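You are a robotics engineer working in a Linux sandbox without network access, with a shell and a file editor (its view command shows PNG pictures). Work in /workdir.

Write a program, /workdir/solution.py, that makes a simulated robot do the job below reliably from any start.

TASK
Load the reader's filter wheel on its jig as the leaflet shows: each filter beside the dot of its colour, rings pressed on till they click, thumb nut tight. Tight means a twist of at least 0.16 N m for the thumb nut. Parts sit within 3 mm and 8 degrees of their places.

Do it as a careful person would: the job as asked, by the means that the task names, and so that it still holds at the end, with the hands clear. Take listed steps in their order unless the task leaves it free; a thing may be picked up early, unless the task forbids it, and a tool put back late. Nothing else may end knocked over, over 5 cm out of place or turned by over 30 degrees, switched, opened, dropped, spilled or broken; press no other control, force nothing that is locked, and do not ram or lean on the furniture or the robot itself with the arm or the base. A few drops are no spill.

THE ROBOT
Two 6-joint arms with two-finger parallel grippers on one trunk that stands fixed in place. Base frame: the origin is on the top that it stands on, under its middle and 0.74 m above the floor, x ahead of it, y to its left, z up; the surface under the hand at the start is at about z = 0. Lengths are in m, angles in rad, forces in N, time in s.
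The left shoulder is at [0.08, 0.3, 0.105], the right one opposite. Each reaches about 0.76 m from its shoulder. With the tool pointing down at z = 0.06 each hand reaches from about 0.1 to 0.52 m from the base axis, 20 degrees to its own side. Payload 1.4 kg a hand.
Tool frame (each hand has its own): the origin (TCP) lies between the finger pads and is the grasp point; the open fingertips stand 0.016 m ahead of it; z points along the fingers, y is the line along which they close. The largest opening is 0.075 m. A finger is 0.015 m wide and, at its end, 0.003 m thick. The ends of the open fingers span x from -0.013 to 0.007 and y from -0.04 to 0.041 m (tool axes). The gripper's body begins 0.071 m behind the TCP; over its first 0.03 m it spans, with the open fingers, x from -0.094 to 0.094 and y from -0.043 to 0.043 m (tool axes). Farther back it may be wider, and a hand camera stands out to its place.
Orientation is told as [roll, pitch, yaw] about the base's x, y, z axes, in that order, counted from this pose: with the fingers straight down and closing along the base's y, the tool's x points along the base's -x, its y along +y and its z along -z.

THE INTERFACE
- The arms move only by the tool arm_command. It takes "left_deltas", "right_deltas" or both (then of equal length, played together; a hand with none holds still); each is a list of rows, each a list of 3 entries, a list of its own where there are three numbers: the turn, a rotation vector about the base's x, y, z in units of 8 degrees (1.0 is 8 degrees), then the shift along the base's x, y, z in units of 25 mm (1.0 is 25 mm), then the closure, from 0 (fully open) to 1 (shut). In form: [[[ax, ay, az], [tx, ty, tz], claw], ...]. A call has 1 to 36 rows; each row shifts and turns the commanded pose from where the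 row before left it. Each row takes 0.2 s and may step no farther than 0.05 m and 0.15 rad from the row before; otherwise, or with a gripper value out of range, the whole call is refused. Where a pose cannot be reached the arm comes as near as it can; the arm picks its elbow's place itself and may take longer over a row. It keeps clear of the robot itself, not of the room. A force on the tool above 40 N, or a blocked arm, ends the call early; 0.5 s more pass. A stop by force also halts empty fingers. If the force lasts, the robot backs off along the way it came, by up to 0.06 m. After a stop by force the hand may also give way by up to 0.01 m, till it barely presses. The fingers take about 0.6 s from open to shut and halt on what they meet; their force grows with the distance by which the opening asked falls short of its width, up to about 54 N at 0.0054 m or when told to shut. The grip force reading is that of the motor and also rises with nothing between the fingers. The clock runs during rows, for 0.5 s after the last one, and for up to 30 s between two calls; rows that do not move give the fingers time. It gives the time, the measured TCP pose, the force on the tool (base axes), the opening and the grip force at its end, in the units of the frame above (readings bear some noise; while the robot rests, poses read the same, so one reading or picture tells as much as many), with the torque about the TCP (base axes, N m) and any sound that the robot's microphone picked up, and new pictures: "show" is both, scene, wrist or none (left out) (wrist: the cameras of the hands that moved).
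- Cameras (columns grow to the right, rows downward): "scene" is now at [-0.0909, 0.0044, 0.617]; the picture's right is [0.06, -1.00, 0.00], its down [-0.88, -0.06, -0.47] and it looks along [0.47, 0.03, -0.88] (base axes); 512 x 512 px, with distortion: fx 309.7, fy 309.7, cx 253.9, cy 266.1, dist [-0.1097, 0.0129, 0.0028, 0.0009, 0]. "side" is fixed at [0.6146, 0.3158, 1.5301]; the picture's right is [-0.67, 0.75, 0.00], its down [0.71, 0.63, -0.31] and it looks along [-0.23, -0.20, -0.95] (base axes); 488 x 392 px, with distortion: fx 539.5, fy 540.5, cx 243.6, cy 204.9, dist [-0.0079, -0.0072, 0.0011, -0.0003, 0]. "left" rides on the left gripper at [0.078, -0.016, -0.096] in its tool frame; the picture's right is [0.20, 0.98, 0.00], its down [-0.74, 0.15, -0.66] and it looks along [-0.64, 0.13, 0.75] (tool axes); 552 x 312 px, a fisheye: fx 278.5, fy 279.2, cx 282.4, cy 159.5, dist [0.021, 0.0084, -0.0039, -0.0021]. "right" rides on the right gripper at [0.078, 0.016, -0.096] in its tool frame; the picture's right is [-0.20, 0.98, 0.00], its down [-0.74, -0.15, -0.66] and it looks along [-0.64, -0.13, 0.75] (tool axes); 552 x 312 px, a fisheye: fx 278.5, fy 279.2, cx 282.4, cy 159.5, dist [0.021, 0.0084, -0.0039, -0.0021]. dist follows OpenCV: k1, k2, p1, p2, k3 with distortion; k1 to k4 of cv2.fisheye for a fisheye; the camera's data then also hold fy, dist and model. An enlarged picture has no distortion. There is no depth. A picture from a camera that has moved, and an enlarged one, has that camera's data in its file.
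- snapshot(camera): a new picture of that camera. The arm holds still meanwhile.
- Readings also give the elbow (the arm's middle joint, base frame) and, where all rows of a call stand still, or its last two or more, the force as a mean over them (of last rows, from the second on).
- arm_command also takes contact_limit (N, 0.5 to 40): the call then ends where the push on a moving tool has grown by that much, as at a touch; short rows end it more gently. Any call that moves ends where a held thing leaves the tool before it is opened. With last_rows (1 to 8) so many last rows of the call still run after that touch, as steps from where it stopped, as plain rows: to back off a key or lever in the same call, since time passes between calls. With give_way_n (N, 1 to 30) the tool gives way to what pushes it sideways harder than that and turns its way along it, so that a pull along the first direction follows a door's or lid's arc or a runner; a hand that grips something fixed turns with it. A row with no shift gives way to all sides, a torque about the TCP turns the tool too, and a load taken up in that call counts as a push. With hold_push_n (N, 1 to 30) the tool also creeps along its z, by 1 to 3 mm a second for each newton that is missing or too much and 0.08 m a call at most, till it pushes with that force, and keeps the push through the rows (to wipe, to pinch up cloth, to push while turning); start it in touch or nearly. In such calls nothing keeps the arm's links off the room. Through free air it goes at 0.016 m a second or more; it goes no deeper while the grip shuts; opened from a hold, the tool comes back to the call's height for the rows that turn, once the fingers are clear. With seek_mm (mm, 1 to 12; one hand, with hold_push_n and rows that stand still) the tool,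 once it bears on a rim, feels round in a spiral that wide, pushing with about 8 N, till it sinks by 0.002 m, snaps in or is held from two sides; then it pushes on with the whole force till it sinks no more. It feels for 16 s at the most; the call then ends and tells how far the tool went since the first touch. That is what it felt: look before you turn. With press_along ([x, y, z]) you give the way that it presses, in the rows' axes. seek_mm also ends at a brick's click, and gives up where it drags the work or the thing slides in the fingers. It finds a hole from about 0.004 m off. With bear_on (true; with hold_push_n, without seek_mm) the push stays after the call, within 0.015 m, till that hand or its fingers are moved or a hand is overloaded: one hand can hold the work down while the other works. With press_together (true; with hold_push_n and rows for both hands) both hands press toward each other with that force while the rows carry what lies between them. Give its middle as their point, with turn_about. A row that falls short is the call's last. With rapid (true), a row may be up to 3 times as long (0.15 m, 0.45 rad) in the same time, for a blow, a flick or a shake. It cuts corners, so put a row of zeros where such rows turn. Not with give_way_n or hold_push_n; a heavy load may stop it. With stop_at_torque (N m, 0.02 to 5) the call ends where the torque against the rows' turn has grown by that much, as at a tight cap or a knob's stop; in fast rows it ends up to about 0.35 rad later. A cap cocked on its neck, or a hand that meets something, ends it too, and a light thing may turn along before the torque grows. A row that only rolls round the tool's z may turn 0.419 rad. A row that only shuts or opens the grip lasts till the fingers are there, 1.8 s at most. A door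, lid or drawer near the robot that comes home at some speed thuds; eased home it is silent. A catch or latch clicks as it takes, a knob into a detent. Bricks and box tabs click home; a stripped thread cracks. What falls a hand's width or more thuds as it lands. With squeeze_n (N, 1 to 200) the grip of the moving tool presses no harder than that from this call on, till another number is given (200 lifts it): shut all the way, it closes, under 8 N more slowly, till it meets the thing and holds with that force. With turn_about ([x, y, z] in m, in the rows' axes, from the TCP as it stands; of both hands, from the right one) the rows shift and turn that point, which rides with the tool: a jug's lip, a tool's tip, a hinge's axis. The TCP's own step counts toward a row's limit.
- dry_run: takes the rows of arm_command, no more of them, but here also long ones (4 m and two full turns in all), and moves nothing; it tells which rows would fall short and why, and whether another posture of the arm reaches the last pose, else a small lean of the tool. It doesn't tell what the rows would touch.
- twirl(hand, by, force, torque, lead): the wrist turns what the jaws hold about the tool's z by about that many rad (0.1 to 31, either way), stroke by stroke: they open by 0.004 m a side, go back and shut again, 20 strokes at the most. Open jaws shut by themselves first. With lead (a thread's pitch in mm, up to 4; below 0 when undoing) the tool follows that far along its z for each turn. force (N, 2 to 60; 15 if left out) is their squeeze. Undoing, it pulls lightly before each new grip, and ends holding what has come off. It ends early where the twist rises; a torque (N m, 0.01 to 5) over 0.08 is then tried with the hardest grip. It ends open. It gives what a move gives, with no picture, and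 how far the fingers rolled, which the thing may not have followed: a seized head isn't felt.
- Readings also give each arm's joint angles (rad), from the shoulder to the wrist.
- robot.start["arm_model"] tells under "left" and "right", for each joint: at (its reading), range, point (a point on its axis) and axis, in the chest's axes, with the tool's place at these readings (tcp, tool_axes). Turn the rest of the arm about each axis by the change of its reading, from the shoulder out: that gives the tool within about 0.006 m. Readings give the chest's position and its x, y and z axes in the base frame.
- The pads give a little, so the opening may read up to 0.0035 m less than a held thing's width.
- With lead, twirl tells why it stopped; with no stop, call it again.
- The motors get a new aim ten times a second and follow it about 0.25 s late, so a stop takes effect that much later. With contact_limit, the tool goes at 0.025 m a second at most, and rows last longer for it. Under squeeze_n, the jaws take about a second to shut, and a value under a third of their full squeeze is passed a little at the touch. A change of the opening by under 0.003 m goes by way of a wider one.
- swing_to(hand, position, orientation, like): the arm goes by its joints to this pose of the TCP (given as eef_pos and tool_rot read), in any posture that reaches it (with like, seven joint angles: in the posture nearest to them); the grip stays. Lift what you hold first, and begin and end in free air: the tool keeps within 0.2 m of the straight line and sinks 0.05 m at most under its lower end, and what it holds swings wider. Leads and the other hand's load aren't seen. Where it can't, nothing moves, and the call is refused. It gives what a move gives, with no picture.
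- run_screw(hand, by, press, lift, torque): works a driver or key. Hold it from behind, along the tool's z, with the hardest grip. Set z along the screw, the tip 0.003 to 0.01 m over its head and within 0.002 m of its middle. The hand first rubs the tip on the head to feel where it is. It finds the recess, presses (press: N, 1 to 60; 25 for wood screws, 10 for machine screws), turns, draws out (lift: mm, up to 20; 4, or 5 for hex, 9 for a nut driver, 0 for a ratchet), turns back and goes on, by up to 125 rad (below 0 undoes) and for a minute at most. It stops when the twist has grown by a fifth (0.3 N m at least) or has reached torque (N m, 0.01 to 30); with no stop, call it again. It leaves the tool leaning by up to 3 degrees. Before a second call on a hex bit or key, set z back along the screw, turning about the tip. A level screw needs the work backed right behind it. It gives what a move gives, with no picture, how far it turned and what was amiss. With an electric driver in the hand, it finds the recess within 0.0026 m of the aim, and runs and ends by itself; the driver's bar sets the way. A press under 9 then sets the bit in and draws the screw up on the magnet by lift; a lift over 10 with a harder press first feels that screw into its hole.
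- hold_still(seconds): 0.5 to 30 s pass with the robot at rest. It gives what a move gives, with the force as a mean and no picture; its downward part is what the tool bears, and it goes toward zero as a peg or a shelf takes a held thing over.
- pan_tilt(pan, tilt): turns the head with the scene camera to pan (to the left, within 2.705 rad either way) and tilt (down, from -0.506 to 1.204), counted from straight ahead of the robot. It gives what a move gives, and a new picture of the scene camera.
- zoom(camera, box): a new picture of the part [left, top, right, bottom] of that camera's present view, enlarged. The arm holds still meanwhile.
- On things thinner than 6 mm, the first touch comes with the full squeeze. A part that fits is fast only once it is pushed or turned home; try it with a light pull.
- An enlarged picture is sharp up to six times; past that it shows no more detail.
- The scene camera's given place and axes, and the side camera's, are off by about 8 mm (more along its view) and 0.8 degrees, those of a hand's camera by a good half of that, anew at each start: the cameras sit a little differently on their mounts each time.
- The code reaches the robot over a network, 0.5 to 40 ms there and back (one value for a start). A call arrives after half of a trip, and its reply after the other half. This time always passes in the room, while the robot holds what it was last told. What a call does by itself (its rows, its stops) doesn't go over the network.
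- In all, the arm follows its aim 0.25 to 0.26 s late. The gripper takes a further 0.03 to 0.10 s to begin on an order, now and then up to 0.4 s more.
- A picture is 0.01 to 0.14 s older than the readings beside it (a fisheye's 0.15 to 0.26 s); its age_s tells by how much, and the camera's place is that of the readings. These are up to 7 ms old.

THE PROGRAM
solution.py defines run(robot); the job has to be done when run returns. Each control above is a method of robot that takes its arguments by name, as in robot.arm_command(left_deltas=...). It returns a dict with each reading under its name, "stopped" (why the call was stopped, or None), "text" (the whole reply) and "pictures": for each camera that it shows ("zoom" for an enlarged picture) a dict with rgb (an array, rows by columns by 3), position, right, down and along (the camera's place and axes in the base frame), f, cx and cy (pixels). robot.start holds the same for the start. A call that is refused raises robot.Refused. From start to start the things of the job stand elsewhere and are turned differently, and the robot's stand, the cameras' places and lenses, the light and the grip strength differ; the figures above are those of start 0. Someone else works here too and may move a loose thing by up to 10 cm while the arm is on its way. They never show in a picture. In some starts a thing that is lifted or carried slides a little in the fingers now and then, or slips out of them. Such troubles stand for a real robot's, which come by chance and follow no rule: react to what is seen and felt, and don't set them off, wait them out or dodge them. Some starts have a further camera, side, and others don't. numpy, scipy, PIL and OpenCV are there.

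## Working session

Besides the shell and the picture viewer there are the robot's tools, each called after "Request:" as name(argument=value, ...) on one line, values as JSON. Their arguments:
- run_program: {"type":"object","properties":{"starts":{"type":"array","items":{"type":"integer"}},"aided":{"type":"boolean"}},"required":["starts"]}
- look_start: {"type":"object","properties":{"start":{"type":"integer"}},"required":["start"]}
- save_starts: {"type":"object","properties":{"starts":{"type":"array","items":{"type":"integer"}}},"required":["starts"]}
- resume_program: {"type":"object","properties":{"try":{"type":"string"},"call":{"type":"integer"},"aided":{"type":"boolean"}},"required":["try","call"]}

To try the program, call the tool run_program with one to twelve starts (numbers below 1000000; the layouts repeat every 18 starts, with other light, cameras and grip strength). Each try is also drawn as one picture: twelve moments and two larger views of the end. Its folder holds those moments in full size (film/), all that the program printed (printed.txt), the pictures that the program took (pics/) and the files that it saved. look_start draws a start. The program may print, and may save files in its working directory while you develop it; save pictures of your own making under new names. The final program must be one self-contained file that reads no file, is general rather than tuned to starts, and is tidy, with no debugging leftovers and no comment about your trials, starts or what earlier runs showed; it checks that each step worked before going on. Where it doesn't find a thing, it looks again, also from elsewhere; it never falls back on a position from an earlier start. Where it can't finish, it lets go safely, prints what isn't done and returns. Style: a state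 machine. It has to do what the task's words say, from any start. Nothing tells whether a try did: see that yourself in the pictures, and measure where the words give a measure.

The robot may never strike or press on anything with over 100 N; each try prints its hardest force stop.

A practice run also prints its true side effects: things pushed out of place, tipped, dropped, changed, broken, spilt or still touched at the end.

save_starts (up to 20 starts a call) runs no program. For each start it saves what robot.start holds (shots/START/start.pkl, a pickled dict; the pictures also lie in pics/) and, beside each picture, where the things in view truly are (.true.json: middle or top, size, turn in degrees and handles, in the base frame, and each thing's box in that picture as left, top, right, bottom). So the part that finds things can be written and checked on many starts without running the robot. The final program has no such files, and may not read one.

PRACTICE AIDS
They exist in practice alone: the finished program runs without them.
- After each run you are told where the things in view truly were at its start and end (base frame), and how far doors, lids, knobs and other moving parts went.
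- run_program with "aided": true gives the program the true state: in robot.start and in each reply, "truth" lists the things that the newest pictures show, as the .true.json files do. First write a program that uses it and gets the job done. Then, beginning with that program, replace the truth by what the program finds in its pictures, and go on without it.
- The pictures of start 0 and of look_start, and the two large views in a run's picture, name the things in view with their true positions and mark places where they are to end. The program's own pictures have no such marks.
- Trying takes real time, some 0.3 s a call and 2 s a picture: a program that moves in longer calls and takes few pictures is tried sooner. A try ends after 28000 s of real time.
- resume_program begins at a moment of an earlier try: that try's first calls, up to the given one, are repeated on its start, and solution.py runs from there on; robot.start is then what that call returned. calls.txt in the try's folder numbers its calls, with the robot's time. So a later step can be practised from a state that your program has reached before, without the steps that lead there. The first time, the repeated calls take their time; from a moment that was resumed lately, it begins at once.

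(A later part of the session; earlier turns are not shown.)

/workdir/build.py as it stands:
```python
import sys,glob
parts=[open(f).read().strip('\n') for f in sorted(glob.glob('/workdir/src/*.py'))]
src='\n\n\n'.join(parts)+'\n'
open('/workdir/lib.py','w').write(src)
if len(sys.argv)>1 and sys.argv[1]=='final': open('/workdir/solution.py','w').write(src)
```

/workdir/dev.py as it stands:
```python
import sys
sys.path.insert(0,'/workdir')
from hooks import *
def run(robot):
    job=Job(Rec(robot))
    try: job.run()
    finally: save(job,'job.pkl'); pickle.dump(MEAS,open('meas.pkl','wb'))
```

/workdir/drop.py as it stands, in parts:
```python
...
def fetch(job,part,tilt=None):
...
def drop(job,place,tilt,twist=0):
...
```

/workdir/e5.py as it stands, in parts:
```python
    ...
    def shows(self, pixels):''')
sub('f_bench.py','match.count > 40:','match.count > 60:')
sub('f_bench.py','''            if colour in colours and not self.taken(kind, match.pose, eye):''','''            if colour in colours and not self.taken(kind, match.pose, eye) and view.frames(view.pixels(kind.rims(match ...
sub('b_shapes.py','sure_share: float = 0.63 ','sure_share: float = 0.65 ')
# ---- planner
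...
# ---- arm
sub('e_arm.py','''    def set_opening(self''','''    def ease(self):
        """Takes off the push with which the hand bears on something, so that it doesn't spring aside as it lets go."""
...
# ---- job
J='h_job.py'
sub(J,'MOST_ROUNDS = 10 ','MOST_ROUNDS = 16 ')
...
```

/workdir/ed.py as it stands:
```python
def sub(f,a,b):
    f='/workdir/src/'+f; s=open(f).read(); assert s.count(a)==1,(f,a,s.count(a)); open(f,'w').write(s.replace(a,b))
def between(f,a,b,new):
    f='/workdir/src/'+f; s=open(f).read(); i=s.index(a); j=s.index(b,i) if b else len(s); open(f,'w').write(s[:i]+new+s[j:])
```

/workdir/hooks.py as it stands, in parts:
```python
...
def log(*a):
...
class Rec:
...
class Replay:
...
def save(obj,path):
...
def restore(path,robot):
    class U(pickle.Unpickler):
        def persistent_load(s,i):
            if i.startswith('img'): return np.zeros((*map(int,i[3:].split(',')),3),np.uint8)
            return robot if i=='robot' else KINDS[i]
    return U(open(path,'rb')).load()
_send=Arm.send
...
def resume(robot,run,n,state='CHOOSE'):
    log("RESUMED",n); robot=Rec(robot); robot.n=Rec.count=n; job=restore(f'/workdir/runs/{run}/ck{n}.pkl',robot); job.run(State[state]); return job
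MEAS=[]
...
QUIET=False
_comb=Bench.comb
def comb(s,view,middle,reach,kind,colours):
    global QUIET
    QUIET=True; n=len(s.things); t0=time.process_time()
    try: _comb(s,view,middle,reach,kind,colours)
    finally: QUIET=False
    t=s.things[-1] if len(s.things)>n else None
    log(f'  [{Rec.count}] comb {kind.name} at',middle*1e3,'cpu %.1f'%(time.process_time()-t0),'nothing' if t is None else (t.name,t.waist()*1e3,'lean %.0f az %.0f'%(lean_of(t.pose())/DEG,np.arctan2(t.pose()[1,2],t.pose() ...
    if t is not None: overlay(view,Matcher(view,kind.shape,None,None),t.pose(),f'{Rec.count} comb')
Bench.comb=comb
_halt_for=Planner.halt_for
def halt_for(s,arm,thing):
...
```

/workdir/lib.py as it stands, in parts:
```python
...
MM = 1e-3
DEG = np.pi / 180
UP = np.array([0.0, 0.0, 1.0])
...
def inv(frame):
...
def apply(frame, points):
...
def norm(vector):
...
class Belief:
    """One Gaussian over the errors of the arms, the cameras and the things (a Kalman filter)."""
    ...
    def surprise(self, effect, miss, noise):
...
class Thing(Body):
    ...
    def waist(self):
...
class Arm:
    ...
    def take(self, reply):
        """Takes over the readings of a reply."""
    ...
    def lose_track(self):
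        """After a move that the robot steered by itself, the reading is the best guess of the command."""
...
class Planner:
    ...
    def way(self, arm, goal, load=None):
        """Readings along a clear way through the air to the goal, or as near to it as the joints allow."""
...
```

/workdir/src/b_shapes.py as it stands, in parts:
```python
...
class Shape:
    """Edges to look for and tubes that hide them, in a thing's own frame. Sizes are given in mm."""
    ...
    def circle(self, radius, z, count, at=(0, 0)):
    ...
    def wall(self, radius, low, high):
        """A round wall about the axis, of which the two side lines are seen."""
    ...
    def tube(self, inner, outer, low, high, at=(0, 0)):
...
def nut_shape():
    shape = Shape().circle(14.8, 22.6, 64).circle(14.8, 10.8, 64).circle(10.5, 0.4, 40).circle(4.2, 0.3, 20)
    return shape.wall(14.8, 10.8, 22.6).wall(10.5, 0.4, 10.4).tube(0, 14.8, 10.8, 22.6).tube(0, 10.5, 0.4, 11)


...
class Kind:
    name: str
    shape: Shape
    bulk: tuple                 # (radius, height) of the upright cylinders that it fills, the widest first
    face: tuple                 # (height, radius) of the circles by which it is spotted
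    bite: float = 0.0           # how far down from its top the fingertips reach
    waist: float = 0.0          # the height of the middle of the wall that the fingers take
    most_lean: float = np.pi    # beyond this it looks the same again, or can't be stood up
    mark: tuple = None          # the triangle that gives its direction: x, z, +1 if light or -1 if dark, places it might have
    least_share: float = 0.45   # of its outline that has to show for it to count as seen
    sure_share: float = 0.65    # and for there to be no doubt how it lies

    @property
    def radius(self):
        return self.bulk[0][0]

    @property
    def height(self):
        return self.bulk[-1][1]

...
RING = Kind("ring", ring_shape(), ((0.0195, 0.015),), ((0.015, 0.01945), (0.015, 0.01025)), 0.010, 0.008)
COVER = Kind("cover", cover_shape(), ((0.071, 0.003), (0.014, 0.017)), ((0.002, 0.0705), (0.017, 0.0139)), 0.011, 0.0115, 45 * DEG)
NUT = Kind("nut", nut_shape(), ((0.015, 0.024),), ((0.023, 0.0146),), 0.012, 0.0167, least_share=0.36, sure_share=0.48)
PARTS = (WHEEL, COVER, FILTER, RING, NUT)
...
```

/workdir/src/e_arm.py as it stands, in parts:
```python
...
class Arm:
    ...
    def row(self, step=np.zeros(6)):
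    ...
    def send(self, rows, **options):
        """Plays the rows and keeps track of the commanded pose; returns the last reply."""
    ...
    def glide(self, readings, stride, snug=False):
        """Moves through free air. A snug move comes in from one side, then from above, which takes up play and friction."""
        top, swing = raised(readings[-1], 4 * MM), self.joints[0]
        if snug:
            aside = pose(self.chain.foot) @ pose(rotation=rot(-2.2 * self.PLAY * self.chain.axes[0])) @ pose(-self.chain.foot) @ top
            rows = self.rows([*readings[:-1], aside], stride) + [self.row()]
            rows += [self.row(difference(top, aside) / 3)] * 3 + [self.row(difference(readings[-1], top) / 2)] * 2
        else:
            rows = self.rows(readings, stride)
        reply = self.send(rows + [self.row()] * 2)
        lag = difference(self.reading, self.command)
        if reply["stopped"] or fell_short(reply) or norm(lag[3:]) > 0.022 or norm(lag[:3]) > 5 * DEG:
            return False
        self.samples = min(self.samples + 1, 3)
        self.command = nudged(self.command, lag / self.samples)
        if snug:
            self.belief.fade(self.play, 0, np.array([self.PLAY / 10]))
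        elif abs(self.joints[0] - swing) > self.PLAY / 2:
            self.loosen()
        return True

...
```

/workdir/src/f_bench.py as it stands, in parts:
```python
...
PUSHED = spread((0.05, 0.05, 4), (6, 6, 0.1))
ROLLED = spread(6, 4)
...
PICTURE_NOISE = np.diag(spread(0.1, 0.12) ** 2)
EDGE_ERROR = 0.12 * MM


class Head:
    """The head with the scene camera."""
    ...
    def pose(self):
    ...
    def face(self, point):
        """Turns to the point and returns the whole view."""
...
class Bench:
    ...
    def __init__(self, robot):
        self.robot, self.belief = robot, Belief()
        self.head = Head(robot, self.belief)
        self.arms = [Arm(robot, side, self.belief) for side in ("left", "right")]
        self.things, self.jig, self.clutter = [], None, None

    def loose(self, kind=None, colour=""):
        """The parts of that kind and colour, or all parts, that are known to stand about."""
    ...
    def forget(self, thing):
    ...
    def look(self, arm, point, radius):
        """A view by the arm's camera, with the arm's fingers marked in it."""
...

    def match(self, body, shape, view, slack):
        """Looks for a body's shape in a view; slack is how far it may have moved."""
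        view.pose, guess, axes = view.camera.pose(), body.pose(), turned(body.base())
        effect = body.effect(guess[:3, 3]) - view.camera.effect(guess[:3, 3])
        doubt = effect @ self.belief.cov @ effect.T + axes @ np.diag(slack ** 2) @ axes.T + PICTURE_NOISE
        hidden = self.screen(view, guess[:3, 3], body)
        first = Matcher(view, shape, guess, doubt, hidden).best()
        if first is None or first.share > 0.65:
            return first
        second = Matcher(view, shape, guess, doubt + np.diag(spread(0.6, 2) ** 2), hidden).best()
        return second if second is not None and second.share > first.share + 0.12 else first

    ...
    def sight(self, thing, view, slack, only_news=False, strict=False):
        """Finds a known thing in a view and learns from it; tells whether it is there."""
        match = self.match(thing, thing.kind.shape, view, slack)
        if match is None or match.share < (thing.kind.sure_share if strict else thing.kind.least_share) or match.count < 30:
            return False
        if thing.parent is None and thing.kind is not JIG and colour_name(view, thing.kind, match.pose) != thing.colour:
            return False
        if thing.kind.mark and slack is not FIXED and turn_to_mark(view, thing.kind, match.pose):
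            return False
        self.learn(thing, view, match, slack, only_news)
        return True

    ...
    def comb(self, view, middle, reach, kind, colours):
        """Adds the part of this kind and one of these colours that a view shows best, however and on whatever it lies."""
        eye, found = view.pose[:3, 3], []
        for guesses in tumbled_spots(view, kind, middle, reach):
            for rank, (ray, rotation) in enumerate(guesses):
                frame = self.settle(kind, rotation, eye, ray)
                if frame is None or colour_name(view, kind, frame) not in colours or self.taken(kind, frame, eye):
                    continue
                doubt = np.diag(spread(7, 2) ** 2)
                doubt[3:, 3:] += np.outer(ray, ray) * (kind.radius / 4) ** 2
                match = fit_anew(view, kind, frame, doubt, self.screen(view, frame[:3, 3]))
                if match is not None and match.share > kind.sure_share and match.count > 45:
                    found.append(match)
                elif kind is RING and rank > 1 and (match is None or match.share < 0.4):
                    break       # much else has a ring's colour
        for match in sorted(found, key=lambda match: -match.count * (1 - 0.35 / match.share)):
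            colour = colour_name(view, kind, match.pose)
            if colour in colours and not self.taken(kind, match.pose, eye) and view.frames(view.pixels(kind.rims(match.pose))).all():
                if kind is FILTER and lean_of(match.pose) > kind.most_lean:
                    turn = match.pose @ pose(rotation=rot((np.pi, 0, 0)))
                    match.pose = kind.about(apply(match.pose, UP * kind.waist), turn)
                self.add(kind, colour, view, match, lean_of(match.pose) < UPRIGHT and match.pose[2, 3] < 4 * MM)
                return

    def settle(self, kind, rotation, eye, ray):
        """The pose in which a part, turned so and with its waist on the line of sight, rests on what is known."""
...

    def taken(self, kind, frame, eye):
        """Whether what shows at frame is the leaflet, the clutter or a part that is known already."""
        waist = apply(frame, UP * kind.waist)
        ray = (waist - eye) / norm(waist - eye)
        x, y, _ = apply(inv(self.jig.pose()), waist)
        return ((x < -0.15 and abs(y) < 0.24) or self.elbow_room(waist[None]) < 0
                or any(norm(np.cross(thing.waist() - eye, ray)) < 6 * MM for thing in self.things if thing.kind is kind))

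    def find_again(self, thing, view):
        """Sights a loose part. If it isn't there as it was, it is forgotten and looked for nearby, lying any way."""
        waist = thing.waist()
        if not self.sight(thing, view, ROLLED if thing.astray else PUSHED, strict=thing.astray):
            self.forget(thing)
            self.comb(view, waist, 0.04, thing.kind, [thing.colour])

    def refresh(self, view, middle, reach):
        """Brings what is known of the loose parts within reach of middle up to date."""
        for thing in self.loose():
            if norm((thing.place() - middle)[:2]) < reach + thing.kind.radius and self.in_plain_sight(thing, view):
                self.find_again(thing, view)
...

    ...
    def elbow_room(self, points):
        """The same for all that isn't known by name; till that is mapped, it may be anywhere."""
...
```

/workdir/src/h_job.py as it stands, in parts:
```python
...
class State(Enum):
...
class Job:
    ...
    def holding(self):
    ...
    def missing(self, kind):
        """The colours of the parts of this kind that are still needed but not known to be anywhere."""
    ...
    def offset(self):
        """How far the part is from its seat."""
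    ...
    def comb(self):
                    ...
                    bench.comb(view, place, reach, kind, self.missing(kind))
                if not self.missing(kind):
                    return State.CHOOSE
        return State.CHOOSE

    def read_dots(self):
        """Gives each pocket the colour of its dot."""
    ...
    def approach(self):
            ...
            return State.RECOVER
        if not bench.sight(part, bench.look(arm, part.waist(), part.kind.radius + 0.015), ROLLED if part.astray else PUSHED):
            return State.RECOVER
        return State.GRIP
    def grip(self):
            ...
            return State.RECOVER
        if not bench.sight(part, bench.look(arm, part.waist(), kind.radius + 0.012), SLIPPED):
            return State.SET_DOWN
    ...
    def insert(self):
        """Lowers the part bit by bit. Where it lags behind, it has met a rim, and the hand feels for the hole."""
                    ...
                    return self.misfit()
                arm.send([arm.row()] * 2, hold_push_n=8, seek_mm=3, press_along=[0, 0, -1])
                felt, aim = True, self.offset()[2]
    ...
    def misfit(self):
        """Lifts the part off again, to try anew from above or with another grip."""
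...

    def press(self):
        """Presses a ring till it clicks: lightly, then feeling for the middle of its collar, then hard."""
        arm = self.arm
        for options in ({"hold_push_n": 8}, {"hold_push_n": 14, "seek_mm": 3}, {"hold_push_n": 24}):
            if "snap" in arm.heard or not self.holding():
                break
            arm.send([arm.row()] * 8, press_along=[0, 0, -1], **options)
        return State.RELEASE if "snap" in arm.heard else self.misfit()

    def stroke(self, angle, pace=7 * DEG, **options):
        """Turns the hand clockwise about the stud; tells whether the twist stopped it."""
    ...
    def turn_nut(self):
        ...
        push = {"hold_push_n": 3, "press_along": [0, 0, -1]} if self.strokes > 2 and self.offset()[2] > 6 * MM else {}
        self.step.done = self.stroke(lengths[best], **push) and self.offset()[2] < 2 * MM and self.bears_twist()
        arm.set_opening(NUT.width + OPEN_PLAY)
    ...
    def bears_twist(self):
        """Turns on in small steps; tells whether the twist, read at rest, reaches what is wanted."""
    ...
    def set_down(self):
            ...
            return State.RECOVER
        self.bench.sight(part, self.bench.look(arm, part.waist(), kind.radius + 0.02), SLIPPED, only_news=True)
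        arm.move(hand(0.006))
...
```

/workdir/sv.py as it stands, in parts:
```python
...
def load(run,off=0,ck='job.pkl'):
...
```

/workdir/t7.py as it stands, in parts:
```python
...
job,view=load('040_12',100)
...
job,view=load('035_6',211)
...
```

```bash
cd /workdir && cat > /tmp/e.py <<'EOF'
import sys; sys.path.insert(0,'/workdir')
from ed import *
sub('b_shapes.py','''    shape = Shape().circle(14.8, 22.6, 64).circle(14.8, 10.8, 64).circle(10.5, 0.4, 40).circle(4.2, 0.3, 20)
    return shape.wall(14.8, 10.8, 22.6).wall(10.5, 0.4, 10.4).tube(0, 14.8, 10.8, 22.6).tube(0, 10.5, 0.4, 11)''',
'''    shape = Shape().circle(13.35, 24, 56).circle(14.8, 22.6, 64).circle(14.8, 10.8, 64).circle(10.5, 0.4, 40)
    shape.circle(4.2, 0.3, 20).wall(14.8, 10.8, 22.6).wall(10.5, 0.4, 10.4)
    return shape.tube(0, 13.35, 22, 24).tube(0, 14.8, 10.8, 22.6).tube(0, 10.5, 0.4, 11)''')
sub('b_shapes.py','''    least_share: float = 0.45   # of its outline that has to show for it to count as seen
    sure_share: float = 0.65    # and for there to be no doubt how it lies
''','''    margin: float = 0.015       # round it in a close view; wider where fine detail would blur its outline
''')
sub('b_shapes.py',', least_share=0.36, sure_share=0.48)',', margin=0.055)')
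sub('f_bench.py','''EDGE_ERROR = 0.12 * MM
''','''EDGE_ERROR = 0.12 * MM
# How much of a thing's outline has to show for it to count as seen, and for there to be no doubt how it lies.
SEEN, SURE = 0.45, 0.65
''')
sub('f_bench.py','(thing.kind.sure_share if strict else thing.kind.least_share)','(SURE if strict else SEEN)')
sub('f_bench.py','match.share > kind.sure_share','match.share > SURE')
sub('f_bench.py','first.share > 0.65','first.share > SURE')
sub('f_bench.py','''    def match(self, body''','''    def close_up(self, arm, thing):
        return self.look(arm, thing.waist(), thing.kind.radius + thing.kind.margin)

    def match(self, body''')
sub('h_job.py','bench.look(arm, part.waist(), part.kind.radius + 0.015)','bench.close_up(arm, part)')
sub('h_job.py','bench.look(arm, part.waist(), kind.radius + 0.012)','bench.close_up(arm, part)')
sub('h_job.py','self.bench.look(arm, part.waist(), kind.radius + 0.02)','self.bench.close_up(arm, part)')
sub('h_job.py','self.offset()[2] < 2 * MM and self.bears_twist()','self.offset()[2] < 3 * MM and self.bears_twist()')
EOF
python3 /tmp/e.py && python3 build.py && grep -n "_share" src/*.py t*.py | grep -v least_share_x; cat >> hooks.py <<'EOF'
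_update=Belief.update
def update(s,effect,miss,noise):
    x=s.surprise(effect,miss,noise)
    if x>20 and not QUIET: log(f'  [{Rec.count}] SURPRISE {x:.0f}',miss[:3]/DEG,miss[3:]*1e3)
    _update(s,effect,miss,noise)
Belief.update=update
EOF
python3 t7.py n
cat > solution.py <<'EOF'
import sys
sys.path.insert(0,'/workdir')
from drop import *
def run(robot):
    N=310
    log("RESUMED",N); robot=Rec(robot); robot.n=Rec.count=N; job=restore(f'/workdir/runs/038_start12/ck267.pkl',robot)
    b=job.bench
    for a in b.arms: a.reading=None
    r=robot.hold_still(seconds=0.5)
    for a in b.arms: a.take(r); a.lose_track(); a.closure=1-a.opening/.075
    b.head.face(b.jig.place())
    for t in b.loose(RING): b.forget(t)
    for kind,place,tilt,tw in ((NUT,(0.22,0.18,0.10),75,0),(COVER,(0.42,0.36,0.12),40,0)):
        fetch(job,b.loose(kind)[0],-25 if kind is not COVER else 0); drop(job,place,tilt,tw)
    try: job.run(State.SEARCH)
    finally: save(job,'job.pkl')
EOF
```

```text
214 nut share 0.85 n 127 [148.11  -8.18  16.69] lean 90 az -162 1.7s
214 nut none 1.0s
232 nut none 2.5s
234 nut share 0.66 n 102 [149.31  -8.3   16.1 ] lean 90 az -163 1.9s
236 nut share 0.73 n 110 [147.31  -7.46  16.13] lean 91 az -163 1.8s
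330 nut share 0.94 n 145 [454.96 153.64   9.06] lean 180 az -24 3.8s
330 nut none 2.8s
335 nut share 0.94 n 153 [455.57 153.6    9.28] lean 180 az 99 3.6s
335 nut none 2.8s
350 nut share 0.87 n 141 [454.8  154.76   6.38] lean 178 az -175 6.2s
350 nut none 3.4s
```

Request:
resume_program(try="042_start12", call=310)

```text
start 12: the program ran to its end; ended at 1664 s after 316 calls; force stops 0; side effects: none; picture: runs/043_start12/film.png
truly, at the start (base frame, m): filter wheel middle [0.323, 0.224, 0.013], turned 178.0 degrees; purple filter middle [0.425, -0.259, 0.009], turned -110.0 degrees; blue filter middle [0.266, -0.019, 0.009], turned 44.0 degrees; green filter middle [0.336, -0.353, 0.009], turned -29.0 degrees; yellow filter middle [0.176, -0.313, 0.009], turned -40.0 degrees; orange filter middle [0.266, -0.212, 0.009], turned -174.0 degrees; red filter middle [0.202, 0.055, 0.009], turned 40.0 degrees; dust cover middle [0.596, 0.338, 0.009], turned -92.0 degrees; retaining ring middle [0.334, -0.115, 0.008], turned 127.0 degrees; retaining ring middle [0.404, -0.184, 0.008], turned -77.0 degrees; retaining ring middle [0.369, -0.273, 0.008], turned -174.0 degrees; retaining ring middle [0.452, -0.095, 0.008], turned 102.0 degrees; retaining ring middle [0.468, -0.199, 0.008], turned -78.0 degrees; retaining ring middle [0.554, -0.272, 0.008], turned -25.0 degrees; thumb nut middle [0.465, 0.204, 0.012], turned 31.0 degrees; red sample tube middle [0.268, -0.431, 0.065], turned -90.0 degrees
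truly, at the end (base frame, m): filter wheel middle [0.387, 0.02, 0.027], turned -90.0 degrees; purple filter middle [0.386, -0.032, 0.026], turned -90.0 degrees; blue filter middle [0.431, -0.006, 0.026], turned 64.0 degrees; green filter middle [0.432, 0.046, 0.026], turned 21.0 degrees; yellow filter middle [0.387, 0.072, 0.026], turned 49.0 degrees; orange filter middle [0.341, 0.046, 0.026], turned -144.0 degrees; red filter middle [0.341, -0.006, 0.026], turned 148.0 degrees; dust cover middle [0.433, 0.363, 0.009], turned -82.0 degrees; retaining ring middle [0.342, 0.046, 0.03], turned 147.0 degrees; retaining ring middle [0.341, -0.006, 0.03], turned -47.0 degrees; retaining ring middle [0.431, -0.006, 0.03], turned -154.0 degrees; retaining ring middle [0.387, 0.072, 0.03], turned 88.0 degrees; retaining ring middle [0.363, -0.223, 0.008], turned 28.0 degrees; retaining ring middle [0.432, 0.046, 0.03], turned -66.0 degrees; thumb nut middle [0.19, 0.179, 0.012], turned -140.0 degrees; blue sample tube middle [0.268, -0.557, 0.065], turned -90.0 degrees
Not done: ring at pocket 2, cover, nut
```

```bash
cd /workdir; python3 st.py runs/043_start12 | cut -c1-300; grep -E "comb |HALT|force|SURPRISE" runs/043_start12/log.txt | grep -v nothing | cut -c1-300 | head -70
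```

```text
runs/043_start12
    approach grip approach grip search comb
   [393] ring at pocket 5 <- ring [213.32 109.94 17.58] right lean 91 cost 4.07 tilt 44 pick 40 put None cpu 18.2 : approach grip set_down
   [409] ring at pocket 5 <- ring [ 517.62 -129.06 22.93] right lean 45 cost 7.57 tilt 20 pick 0 put None cpu 10.2 : approach
   [411] ring at pocket 5 <- ring [240.37 20.81 0. ] left cost 0.85 tilt 8 pick -60 put -10 cpu 13.9 : ok
   [432] ring at pocket 4 <- ring [359.32 163.65 -0.02] left cost 0.92 tilt 12 pick -20 put -50 cpu 12.6 : ok
   [452] search comb
   [493] ring at pocket 2 <- ring [ 526.96 -186.2 34.71] right lean 135 cost 7.75 tilt 44 pick 0 put None cpu 10.7 : approach
   [496] search comb
   [534] ring at pocket 2 <- ring [ 516.03 -129.06 24.52] right lean 45 cost 7.61 tilt 20 pick 0 put None cpu 11.8 : approach
   [537] search comb
   [577] ring at pocket 2 <- ring [ 516.43 -128.97 24.32] right lean 45 cost 7.62 tilt 20 pick 0 put None cpu 11.6 : approach
   [580] search comb
   [620] ring at pocket 2 <- ring [ 516.32 -128.95 24.07] right lean 45 cost 7.64 tilt 20 pick 0 put None cpu 13.0 : approach
   [623] finish
  [385] comb ring at [298.7  95.3  10. ] cpu 11.2 ('ring', array([207.38, 104.6 ,  17.49]), 'lean 91 az -138')
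  [393] comb ring at [431.7 -37.7  10. ] cpu 10.8 ('ring', array([ 523.4 , -128.96,   28.6 ]), 'lean 45 az -1')
  HALT slant -46 (array([240.,  20.,   0.]), 'cost 1.0 yaw 160 tilt -36 pitch 0')
  [493] comb ring at [432.99 -89.29  10.  ] cpu 11.7 ('ring', array([ 521.26, -186.13,   29.1 ]), 'lean 135 az 179')
  [534] comb ring at [ 526.96 -186.2    10.  ] cpu 8.2 ('ring', array([ 521.69, -129.13,   30.18]), 'lean 45 az -1')
  [577] comb ring at [ 526.36 -130.57   10.  ] cpu 6.0 ('ring', array([ 522.09, -129.04,   29.97]), 'lean 45 az -1')
  [620] comb ring at [ 526.68 -132.76   10.  ] cpu 7.9 ('ring', array([ 521.98, -129.03,   29.72]), 'lean 45 az -1')
```

```bash
cd /workdir && cat > /tmp/e.py <<'EOF'
import sys; sys.path.insert(0,'/workdir')
from ed import *
between('f_bench.py','    def taken(','    def refresh(','''    def taken(self, kind, frame, eye):
        """Whether what shows at frame is the leaflet, the clutter, a part that is known already or a known mirage."""
        waist = apply(frame, UP * kind.waist)
        ray = (waist - eye) / norm(waist - eye)
        x, y, _ = apply(inv(self.jig.pose()), waist - ray * waist[2] / ray[2])
        known = self.mirages + [thing.waist() for thing in self.things if thing.kind is kind]
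        return ((x < -0.145 and abs(y) < 0.24) or self.elbow_room(waist[None]) < 0
                or any(norm(np.cross(place - eye, ray)) < 7 * MM for place in known))

    def find_again(self, thing, view):
        """Sights a loose part. If it isn't there as it was, it is forgotten and looked for nearby, lying any way."""
        waist, astray = thing.waist(), thing.astray
        if not self.sight(thing, view, ROLLED if astray else PUSHED, strict=astray):
            self.forget(thing)
            if not self.comb(view, waist, 0.04, thing.kind, [thing.colour]) and astray:
                self.mirages.append(waist)

''')
sub('f_bench.py','''        self.things, self.jig, self.clutter = [], None, None
''','''        self.things, self.jig, self.clutter = [], None, None
        self.mirages = []           # where a tumbled part seemed to be, but wasn't on a closer look
''')
sub('f_bench.py','''match.pose[2, 3] < 4 * MM)
                return
''','''match.pose[2, 3] < 4 * MM)
                return True
        return False
''')
sub('h_job.py','''                if not self.missing(kind):
                    return State.CHOOSE
        return State.CHOOSE
''','''                if not self.missing(kind):
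                    return State.CHOOSE
        bench.mirages.clear()
        return State.CHOOSE
''')
EOF
python3 /tmp/e.py && python3 build.py && python3 - <<'EOF'
s=open('/workdir/hooks.py').read()
s=s.replace("    try: _comb(s,view,middle,reach,kind,colours)","    try: r=_comb(s,view,middle,reach,kind,colours)").replace("f'{Rec.count} comb')\n","f'{Rec.count} comb')\n    return r\n")
s=s.replace("    return U(open(path,'rb')).load()","    job=U(open(path,'rb')).load(); job.bench.__dict__.setdefault('mirages',[]); return job")
open('/workdir/hooks.py','w').write(s)
EOF
sed -n '/^_comb/,/^Bench.comb/p' hooks.py; ls runs/043_start12/ck*; sed -n 1,3p runs/043_start12/calls.txt; tail -2 runs/043_start12/calls.txt; cat > solution.py <<'EOF'
import sys
sys.path.insert(0,'/workdir')
from drop import *
def run(robot):
    N=452
    log("RESUMED",N); robot=Rec(robot); robot.n=Rec.count=N; job=restore(f'/workdir/runs/043_start12/ck{N}.pkl',robot)
    b=job.bench; b.head.face(b.jig.place())
    try: job.run(State.CHOOSE)
    finally: save(job,'job.pkl')
EOF
```

```text
_comb=Bench.comb
def comb(s,view,middle,reach,kind,colours):
    global QUIET
    QUIET=True; n=len(s.things); t0=time.process_time()
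    try: r=_comb(s,view,middle,reach,kind,colours)
    finally: QUIET=False
    t=s.things[-1] if len(s.things)>n else None
    log(f'  [{Rec.count}] comb {kind.name} at',middle*1e3,'cpu %.1f'%(time.process_time()-t0),'nothing' if t is None else (t.name,t.waist()*1e3,'lean %.0f az %.0f'%(lean_of(t.pose())/DEG,np.arctan2(t.pose()[1,2],t.pose()[0,2])/DEG)))
    if t is not None: overlay(view,Matcher(view,kind.shape,None,None),t.pose(),f'{Rec.count} comb')
    return r
Bench.comb=comb
runs/043_start12/ck393.pkl
runs/043_start12/ck409.pkl
runs/043_start12/ck411.pkl
runs/043_start12/ck432.pkl
runs/043_start12/ck452.pkl
runs/043_start12/ck493.pkl
runs/043_start12/ck496.pkl
runs/043_start12/ck534.pkl
runs/043_start12/ck537.pkl
runs/043_start12/ck577.pkl
runs/043_start12/ck580.pkl
runs/043_start12/ck620.pkl
runs/043_start12/ck623.pkl
1 1.7 s pan_tilt
2 4.1 s pan_tilt
3 5.9 s pan_tilt
625 1656.3 s arm_command
626 1663.9 s arm_command
```

```bash
cd /workdir && cp runs/043_start12/solution.py solution.py && sed -i 's/(NUT,(0.22,0.18,0.10),75,0),(COVER,(0.42,0.36,0.12),40,0)/(NUT,(0.24,0.2,0.075),62,0),(COVER,(0.42,0.36,0.17),75,0)/' solution.py && cat solution.py
```

```text
import sys
sys.path.insert(0,'/workdir')
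from drop import *
def run(robot):
    N=310
    log("RESUMED",N); robot=Rec(robot); robot.n=Rec.count=N; job=restore(f'/workdir/runs/038_start12/ck267.pkl',robot)
    b=job.bench
    for a in b.arms: a.reading=None
    r=robot.hold_still(seconds=0.5)
    for a in b.arms: a.take(r); a.lose_track(); a.closure=1-a.opening/.075
    b.head.face(b.jig.place())
    for t in b.loose(RING): b.forget(t)
    for kind,place,tilt,tw in ((NUT,(0.24,0.2,0.075),62,0),(COVER,(0.42,0.36,0.17),75,0)):
        fetch(job,b.loose(kind)[0],-25 if kind is not COVER else 0); drop(job,place,tilt,tw)
    try: job.run(State.SEARCH)
    finally: save(job,'job.pkl')
```

Request:
resume_program(try="042_start12", call=310)

```text
start 12: the program ran to its end; ended at 1572 s after 329 calls; force stops 0; side effects: none; picture: runs/044_start12/film.png
truly, at the start (base frame, m): filter wheel middle [0.323, 0.224, 0.013], turned 178.0 degrees; purple filter middle [0.425, -0.259, 0.009], turned -110.0 degrees; blue filter middle [0.266, -0.019, 0.009], turned 44.0 degrees; green filter middle [0.336, -0.353, 0.009], turned -29.0 degrees; yellow filter middle [0.176, -0.313, 0.009], turned -40.0 degrees; orange filter middle [0.266, -0.212, 0.009], turned -174.0 degrees; red filter middle [0.202, 0.055, 0.009], turned 40.0 degrees; dust cover middle [0.596, 0.338, 0.009], turned -92.0 degrees; retaining ring middle [0.334, -0.115, 0.008], turned 127.0 degrees; retaining ring middle [0.404, -0.184, 0.008], turned -77.0 degrees; retaining ring middle [0.369, -0.273, 0.008], turned -174.0 degrees; retaining ring middle [0.452, -0.095, 0.008], turned 102.0 degrees; retaining ring middle [0.468, -0.199, 0.008], turned -78.0 degrees; retaining ring middle [0.554, -0.272, 0.008],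 turned -25.0 degrees; thumb nut middle [0.465, 0.204, 0.012], turned 31.0 degrees; red sample tube middle [0.268, -0.431, 0.065], turned -90.0 degrees
truly, at the end (base frame, m): filter wheel middle [0.387, 0.02, 0.027], turned -90.0 degrees; purple filter middle [0.386, -0.032, 0.026], turned -90.0 degrees; blue filter middle [0.431, -0.007, 0.026], turned 64.0 degrees; green filter middle [0.431, 0.046, 0.026], turned 25.0 degrees; yellow filter middle [0.387, 0.072, 0.026], turned 50.0 degrees; orange filter middle [0.341, 0.046, 0.026], turned -143.0 degrees; red filter middle [0.341, -0.006, 0.026], turned 148.0 degrees; dust cover middle [0.386, 0.02, 0.049], turned -133.0 degrees; retaining ring middle [0.342, 0.046, 0.03], turned 148.0 degrees; retaining ring middle [0.341, -0.006, 0.03], turned -47.0 degrees; retaining ring middle [0.432, -0.006, 0.03], turned -154.0 degrees; retaining ring middle [0.432, 0.046, 0.03], turned 31.0 degrees; retaining ring middle [0.387, 0.072, 0.03], turned 53.0 degrees; retaining ring middle [0.386, -0.032, 0.03], turned -26.0 degrees; thumb nut middle [0.387, 0.02, 0.069], turned -63.0 degrees; blue sample tube middle [0.268, -0.557, 0.065], turned -90.0 degrees
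The filter wheel is loaded.
```

```bash
cd /workdir; python3 st.py runs/044_start12 | cut -c1-300; grep -E "comb |HALT|force|SURPRISE" runs/044_start12/log.txt | grep -v nothing | cut -c1-300 | head -70;  grep -h OFFSET runs/044_start12/log.txt | tail -2
```

```text
runs/044_start12
    approach grip approach grip search comb
   [403] ring at pocket 5 <- ring [213.26 109.66 17.18] right lean 91 cost 4.06 tilt 44 pick 40 put None cpu 29.5 : approach grip set_down
   [418] ring at pocket 5 <- ring [ 365.55 -224.09 14.18] right lean 180 cost 9.29 tilt 44 pick 20 put None cpu 10.1 : approach grip set_down
   [434] ring at pocket 5 <- ring [ 322.04 -185.46 19.5 ] left lean 90 cost 2.81 tilt 44 pick -70 put None cpu 14.3 : approach grip set_down
   [450] ring at pocket 5 <- ring [240.82 100.51 0. ] left cost 0.85 tilt 8 pick -50 put -10 cpu 5.9 : ok
   [468] ring at pocket 4 <- ring [240.18 19.59 0. ] left cost 0.91 tilt 12 pick -60 put -50 cpu 3.8 : approach grip carry align insert press align insert press release
   [504] ring at pocket 2 <- ring [359.53 163.86 -0.02] left cost 1.07 tilt 16 pick -20 put -10 cpu 1.4 : ok
   [523] cover <- cover [452.35 363.29 0.05] left cost 0.77 tilt 12 pick 10 put -40 cpu 1.2 : ok
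   [542] nut <- nut [270.83 180.83 -0.01] left cost 1.28 tilt 24 pick -30 put 20 cpu 1.9 : approach grip carry align start_nut turn_nut x13 finish
  [385] comb ring at [308.99  96.87  10.  ] cpu 13.7 ('ring', array([207.3 , 104.34,  17.1 ]), 'lean 91 az -138')
  [403] comb ring at [ 441.99 -169.13   10.  ] cpu 7.8 ('ring', array([ 365.28, -223.88,    6.24]), 'lean 180 az -52')
  HALT slant -46 (array([240.,  20.,   0.]), 'cost 1.0 yaw 160 tilt -36 pitch 0')
  HALT slant -136 (array([ 320., -180.,    0.]), 'cost 7.4 yaw -70 tilt -36 pitch -90')
  HALT slant -46 (array([240., 100.,   0.]), 'cost 1.0 yaw -150 tilt -36 pitch 0')
  OFFSET [ 0.18 -0.03  1.51]
  OFFSET [ 0.18 -0.03  1.05]
```

```bash
cd /workdir && python3 lg.py 044_12 473 504 | cut -c1-250
```

```text
[473] t=1191.4 left rows 6 at [250.6 49.9 20.9] yaw -60 lean 12.1 open 52.3 lag 1.1 0.1 F [-0.5 1. 1.] M [0.0, 0.0, -0.0]
[474] t=1193.1 left rows 2 at [249.9 49.7 20.4] yaw -60 lean 12.1 open 37.7 lag 1.3 0.1 F [0.4 -0.3 1.7] M [-0.0, 0.0, 0.0]
[475] t=1194.8 left rows 6 at [249.3 49.6 47.7] yaw -60 lean 12.1 open 37.7 lag 0.8 0.0 F [0.6 -0.8 -1.4] M [0.0, -0.0, 0.0]
[476] match ring share 0.56 n 94 at [250.7 46.9 28.8] d [0.9 0.3 -0.0] [-0.7 1.2 1.5]
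[476] match ring share 0.54 n 92 at [250.7 46.9 28.8] d [0.9 0.3 -0.0] [-0.7 1.2 1.5]
=== [476] CARRY ring at pocket 4
[477] t=1201.8 left rows 27 at [429.9 46.5 71.5] yaw -50 lean 12.6 open 37.7 lag 0.7 0.2 F [0.6 -0.1 -0.5] M [0.0, 0.0, 0.0]
=== [477] ALIGN ring at pocket 4
[478] match ring share 0.76 n 124 at [432.5 44.3 52.3] d [0.0 0.2 0.0] [-0.2 -0.0 0.1]
[478] match wheel share 0.81 n 123 at [387.0 18.8 15.1] d [0.2 0.1 0.0] [-0.8 0.3 0.2]
OFF True [0.3 0.0 29.2] lean 0.2 held [0.6 -0.0 19.6]
[479] t=1204.8 left rows 10 at [431.3 47.9 59.3] yaw -50 lean 12.7 open 37.7 lag 1.7 0.0 F [1.1 0. 0.4] M [0.0, 0.0, 0.0]
[480] match ring share 0.81 n 134 at [433.8 44.7 39.7] d [-0.3 -0.5 -0.0] [0.1 -0.3 -0.2]
[480] match wheel share 0.83 n 111 at [387.7 18.4 14.7] d [0.1 0. 0.0] [-0.1 -0.0 -0.1]
OFF True [0.6 1.0 17.3] lean 0.2 held [0.6 -0.0 19.6]
[481] t=1207.6 left rows 9 at [430.5 46.9 57.5] yaw -50 lean 12.7 open 37.7 lag 0.6 0.2 F [1.6 -0.3 0.5] M [0.0, -0.0, 0.0]
[482] match ring share 0.83 n 137 at [433.0 43.6 37.9] d [-0.4 -0.4 -0.0] [0.1 -0.3 -0.3]
[482] match wheel share 0.82 n 106 at [387.8 18.6 14.8] d [0.0 -0. 0.0] [-0.0 0.1 -0.1]
OFF True [-0.2 -0.2 15.5] lean 0.3 held [0.6 -0.0 19.6]
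OFFSET [-0.2 -0.2 15.5]
=== [482] INSERT ring at pocket 4
[483] t=1209.9 left rows 6 at [430.8 45.7 49.4] yaw -50 lean 12.7 open 37.7 lag 1.3 0.1 F [-0.1 0. 0.1] M [0.0, -0.0, 0.0]
[484] t=1211.4 left rows 5 at [430.8 45.6 45.1] yaw -50 lean 12.8 open 37.7 lag 3.5 0.2 F [-0.4 0.1 4.] M [0.0, 0.0, -0.0]
[485] match ring share 0.85 n 127 at [433.3 42.3 25.5] d [-0.4 -0.5 -0.0] [0.1 -0.3 -0.3]
[485] match wheel share 0.72 n 67 at [387.5 18.7 14.7] d [0.1 0.0 0.0] [-0.2 0.2 -0.1]
OFF True [0.3 -1.6 3.2] lean 0.2 held [0.6 -0.0 19.6]
OFFSET [0.3 -1.6 3.2]
=== [485] PRESS ring at pocket 4
[486] t=1214.0 left rows 8 {'press_along': [0, 0, -1], 'hold_push_n': 8} at [430.3 44.5 44.6] yaw -50 lean 13.0 open 37.7 lag 0.0 0.0 F [1. -0.3 7.9] M [0.1, 0.1, 0.0]
[487] t=1230.8 left rows 8 {'press_along': [0, 0, -1], 'hold_push_n': 14, 'seek_mm': 3} at [431.1 44.0 42.7] yaw -49 lean 14.3 open 37.7 lag 0.0 0.0 F [1.1 -0.5 8.9] M [0.0, 0.0, -0.0] {'the left tool went since the first touch': [0.0, -0.0, -0.0]}
[488] t=1232.9 left rows 8 {'press_along': [0, 0, -1], 'hold_push_n': 24} at [430.3 43.5 39.1] yaw -50 lean 14.8 open 37.7 lag 0.0 0.0 F [-1.1 1.1 23.1] M [0.1, 0.1, 0.0]
[489] t=1234.9 left rows 7 at [429.4 44.4 44.4] yaw -50 lean 13.8 open 37.7 lag 13.9 1.1 F [-2.8 2.3 1.2] M [-0.1, -0.0, -0.0]
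=== [489] ALIGN ring at pocket 4
[490] match ring share 0.73 n 105 at [431.3 42.6 25.4] d [6.3 3.8 -0.8] [-0.9 1.1 0.1]
[490] match wheel share 0.65 n 59 at [386.6 17.3 15.0] d [0.0 0.1 -0.3] [-1.1 -1.1 0.1]
OFF True [-0.7 -0.1 2.5] lean 6.2 held [1.9 0.0 19.1]
[491] t=1238.2 left rows 11 at [427.4 51.7 49.6] yaw -50 lean 18.4 open 37.6 lag 9.5 1.6 F [-0.4 -0.4 0.4] M [0.0, 0.0, -0.0]
[492] match ring share 0.75 n 108 at [429.3 47.7 30.8] d [0.3 -0.1 -0.2] [0.0 -0.0 -0.0]
[492] match wheel share 0.70 n 69 at [388.2 18.8 14.9] d [-0.1 -0.2 -0.0] [0.4 0.2 0.0]
OFF True [-4.1 3.3 7.9] lean 1.9 held [1.9 0.0 19.1]
[493] t=1241.2 left rows 10 at [426.2 50.1 51.1] yaw -50 lean 18.5 open 37.6 lag 8.3 1.5 F [1.6 -0.8 0.1] M [0.0, -0.0, -0.0]
[494] match ring share 0.74 n 108 at [428.6 46.6 32.3] d [0.3 -0.0 -0.2] [0.0 -0.0 -0.0]
[494] match wheel share 0.69 n 71 at [387.6 18.2 14.9] d [-0.0 -0.0 -0.0] [-0.1 -0.3 -0.0]
OFF True [-4.3 2.8 9.5] lean 1.7 held [1.9 0.0 19.1]
[495] t=1244.3 left rows 10 at [426.7 49.3 53.6] yaw -50 lean 18.7 open 37.6 lag 5.8 1.2 F [-1.9 0.8 -0.9] M [-0.0, 0.0, 0.0]
[496] match ring share 0.73 n 110 at [429.1 45.8 34.9] d [0.4 -0.2 -0.3] [0.0 0.1 0.0]
[496] match wheel share 0.77 n 93 at [387.8 18.7 14.8] d [-0.1 0.0 0.1] [-0.0 0.1 -0.1]
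OFF True [-3.9 1.4 12.2] lean 1.3 held [1.9 0.0 19.1]
[497] t=1247.4 left rows 10 at [429.1 48.4 57.0] yaw -50 lean 19.1 open 37.6 lag 1.5 0.8 F [0.8 0.2 0.4] M [0.0, 0.0, -0.0]
[498] match ring share 0.73 n 112 at [431.7 44.9 38.3] d [0.4 -0.1 -0.2] [0.0 0.0 -0.0]
[498] match wheel share 0.80 n 101 at [387.6 18.3 14.7] d [-0.0 -0.0 0.0] [-0.1 -0.1 -0.1]
OFF True [-1.2 0.9 15.6] lean 0.9 held [1.9 0.0 19.1]
OFFSET [-1.2 0.9 15.6]
=== [498] INSERT ring at pocket 4
[499] t=1249.7 left rows 6 at [428.1 48.6 46.8] yaw -50 lean 19.1 open 37.6 lag 2.7 0.5 F [-0.5 0. 1.3] M [0.0, -0.0, -0.0]
[500] t=1251.2 left rows 5 at [429.7 48.3 41.2] yaw -50 lean 19.5 open 37.6 lag 0.4 0.2 F [0.3 0.8 4.9] M [-0.1, 0.0, -0.0] {'heard': 'snap'}
[501] match ring share 0.79 n 76 at [432.7 44.2 22.3] d [0.0 -0.2 -0.2] [0.3 -0.3 -0.2]
[501] match wheel share 0.65 n 52 at [387.2 19.0 14.8] d [-0.1 -0.0 -0.1] [-0.5 0.5 -0.1]
OFF True [-0.2 0.1 -0.0] lean 0.6 held [1.9 0.0 19.1]
OFFSET [-0.2 0.1 -0.0]
=== [501] PRESS ring at pocket 4
=== [501] RELEASE ring at pocket 4
[502] t=1252.8 left rows 2 at [428.9 47.0 40.2] yaw -50 lean 19.6 open 44.7 lag 1.5 0.2 F [1.6 -0.3 2.9] M [0.0, 0.1, -0.0]
[503] t=1254.6 left rows 6 at [426.7 47.3 66.7] yaw -50 lean 19.3 open 44.7 lag 4.0 0.4 F [0.2 -0.4 -1.7] M [-0.0, -0.0, -0.0]
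[504] match wheel share 0.71 n 66 at [387.1 17.5 16.0] d [0.0 0.2 -0.0] [-0.6 -0.9 1.0]
[504] match ring share 0.90 n 128 at [433.5 43.6 22.3] d [-0.1 -0.3 -0.] [0.4 -0.5 -0.4]
OFFSET [0.0 -0.1 -0.1]
=== [504] CHOOSE
PLAN ring at pocket 2 <- ring [359.5 163.8 -0.0] left cost 1.0 tilt 16 pick -20 put -10 cpu 1.4
=== [504] APPROACH ring at pocket 2
```

```bash
cd /workdir && cat > /tmp/e.py <<'EOF'
import sys; sys.path.insert(0,'/workdir')
from ed import *
between('h_job.py','    def press(self):','    def stroke(','''    def press(self):
        """Presses a ring till it clicks: lightly, then feeling for the middle of its collar, and hard once it is over that."""
        arm = self.arm
        for push, options in ((8, {}), (14, {"seek_mm": 6}), (24, {})):
            if "snap" in arm.heard or not self.holding() or (push > 20 and self.offset()[2] > MM):
                break
            arm.send([arm.row()] * 8, hold_push_n=push, press_along=[0, 0, -1], **options)
        return State.RELEASE if "snap" in arm.heard else self.misfit()

''')
sub('h_job.py','hold_push_n=8, seek_mm=3,','hold_push_n=8, seek_mm=5,')
sub('e_arm.py','self.samples = min(self.samples + 1, 3)','self.samples = min(self.samples + 1, 3) if norm(lag[3:]) < 6 * MM else 1')
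EOF
python3 /tmp/e.py && python3 build.py && grep -h -A3 "=== .* PRESS" runs/03[78]_start*/log.txt | grep hold_push | head -5 | cut -c1-250
```

```text
[210] t=443.8 right rows 8 {'hold_push_n': 8, 'press_along': [0, 0, -1]} at [341.43  42.59  43.63] yaw 50 lean 11.8 open 37.5 lag 0.0 0.0 F [2.1 1.8 8.7] M [-0.14, -0.01, 0.02]  {'heard': 'snap'}
[272] t=562.3 left rows 8 {'hold_push_n': 8, 'press_along': [0, 0, -1]} at [340.96 521.22  42.42] yaw 40 lean 3.9 open 37.2 lag 0.0 0.0 F [2.4 2.6 9.3] M [-0.23, -0.01, 0.0]  {'heard': 'snap'}
[311] t=635.4 left rows 8 {'hold_push_n': 8, 'press_along': [0, 0, -1]} at [337.06 418.31  42.83] yaw 10 lean 16.1 open 37.8 lag 0.0 0.0 F [-1.6 -0.3  9.9] M [-0.12, 0.04, -0.03]  {'heard': 'snap'}
[229] t=492.4 right rows 8 {'hold_push_n': 8, 'press_along': [0, 0, -1]} at [339.64  -9.72  43.45] yaw 50 lean 8.5 open 37.8 lag 0.0 0.0 F [-2.1 -2.2  8. ] M [0.0, -0.03, 0.0]  {'heard': 'snap'}
[268] t=573.5 right rows 8 {'hold_push_n': 8, 'press_along': [0, 0, -1]} at [426.32  -9.89  41.77] yaw 20 lean 15.9 open 37.7 lag 0.0 0.0 F [1.1 0.6 8.9] M [-0.03, 0.01, 0.0]  {'heard': 'snap'}
```

```bash
cd /workdir && cat > /tmp/e.py <<'EOF'
import sys; sys.path.insert(0,'/workdir')
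from ed import *
between('h_job.py','    def press(self):','    def stroke(','''    def press(self):
        """Presses a ring till it clicks: lightly, then harder and feeling for the middle of its collar."""
        arm = self.arm
        for options in ({"hold_push_n": 8}, {"hold_push_n": 18, "seek_mm": 6}):
            if "snap" not in arm.heard and self.holding():
                arm.send([arm.row()] * 8, press_along=[0, 0, -1], **options)
        return State.RELEASE if "snap" in arm.heard else self.misfit()

''')
EOF
python3 /tmp/e.py && python3 build.py && cp dev.py solution.py
```

```text
(no output)
```

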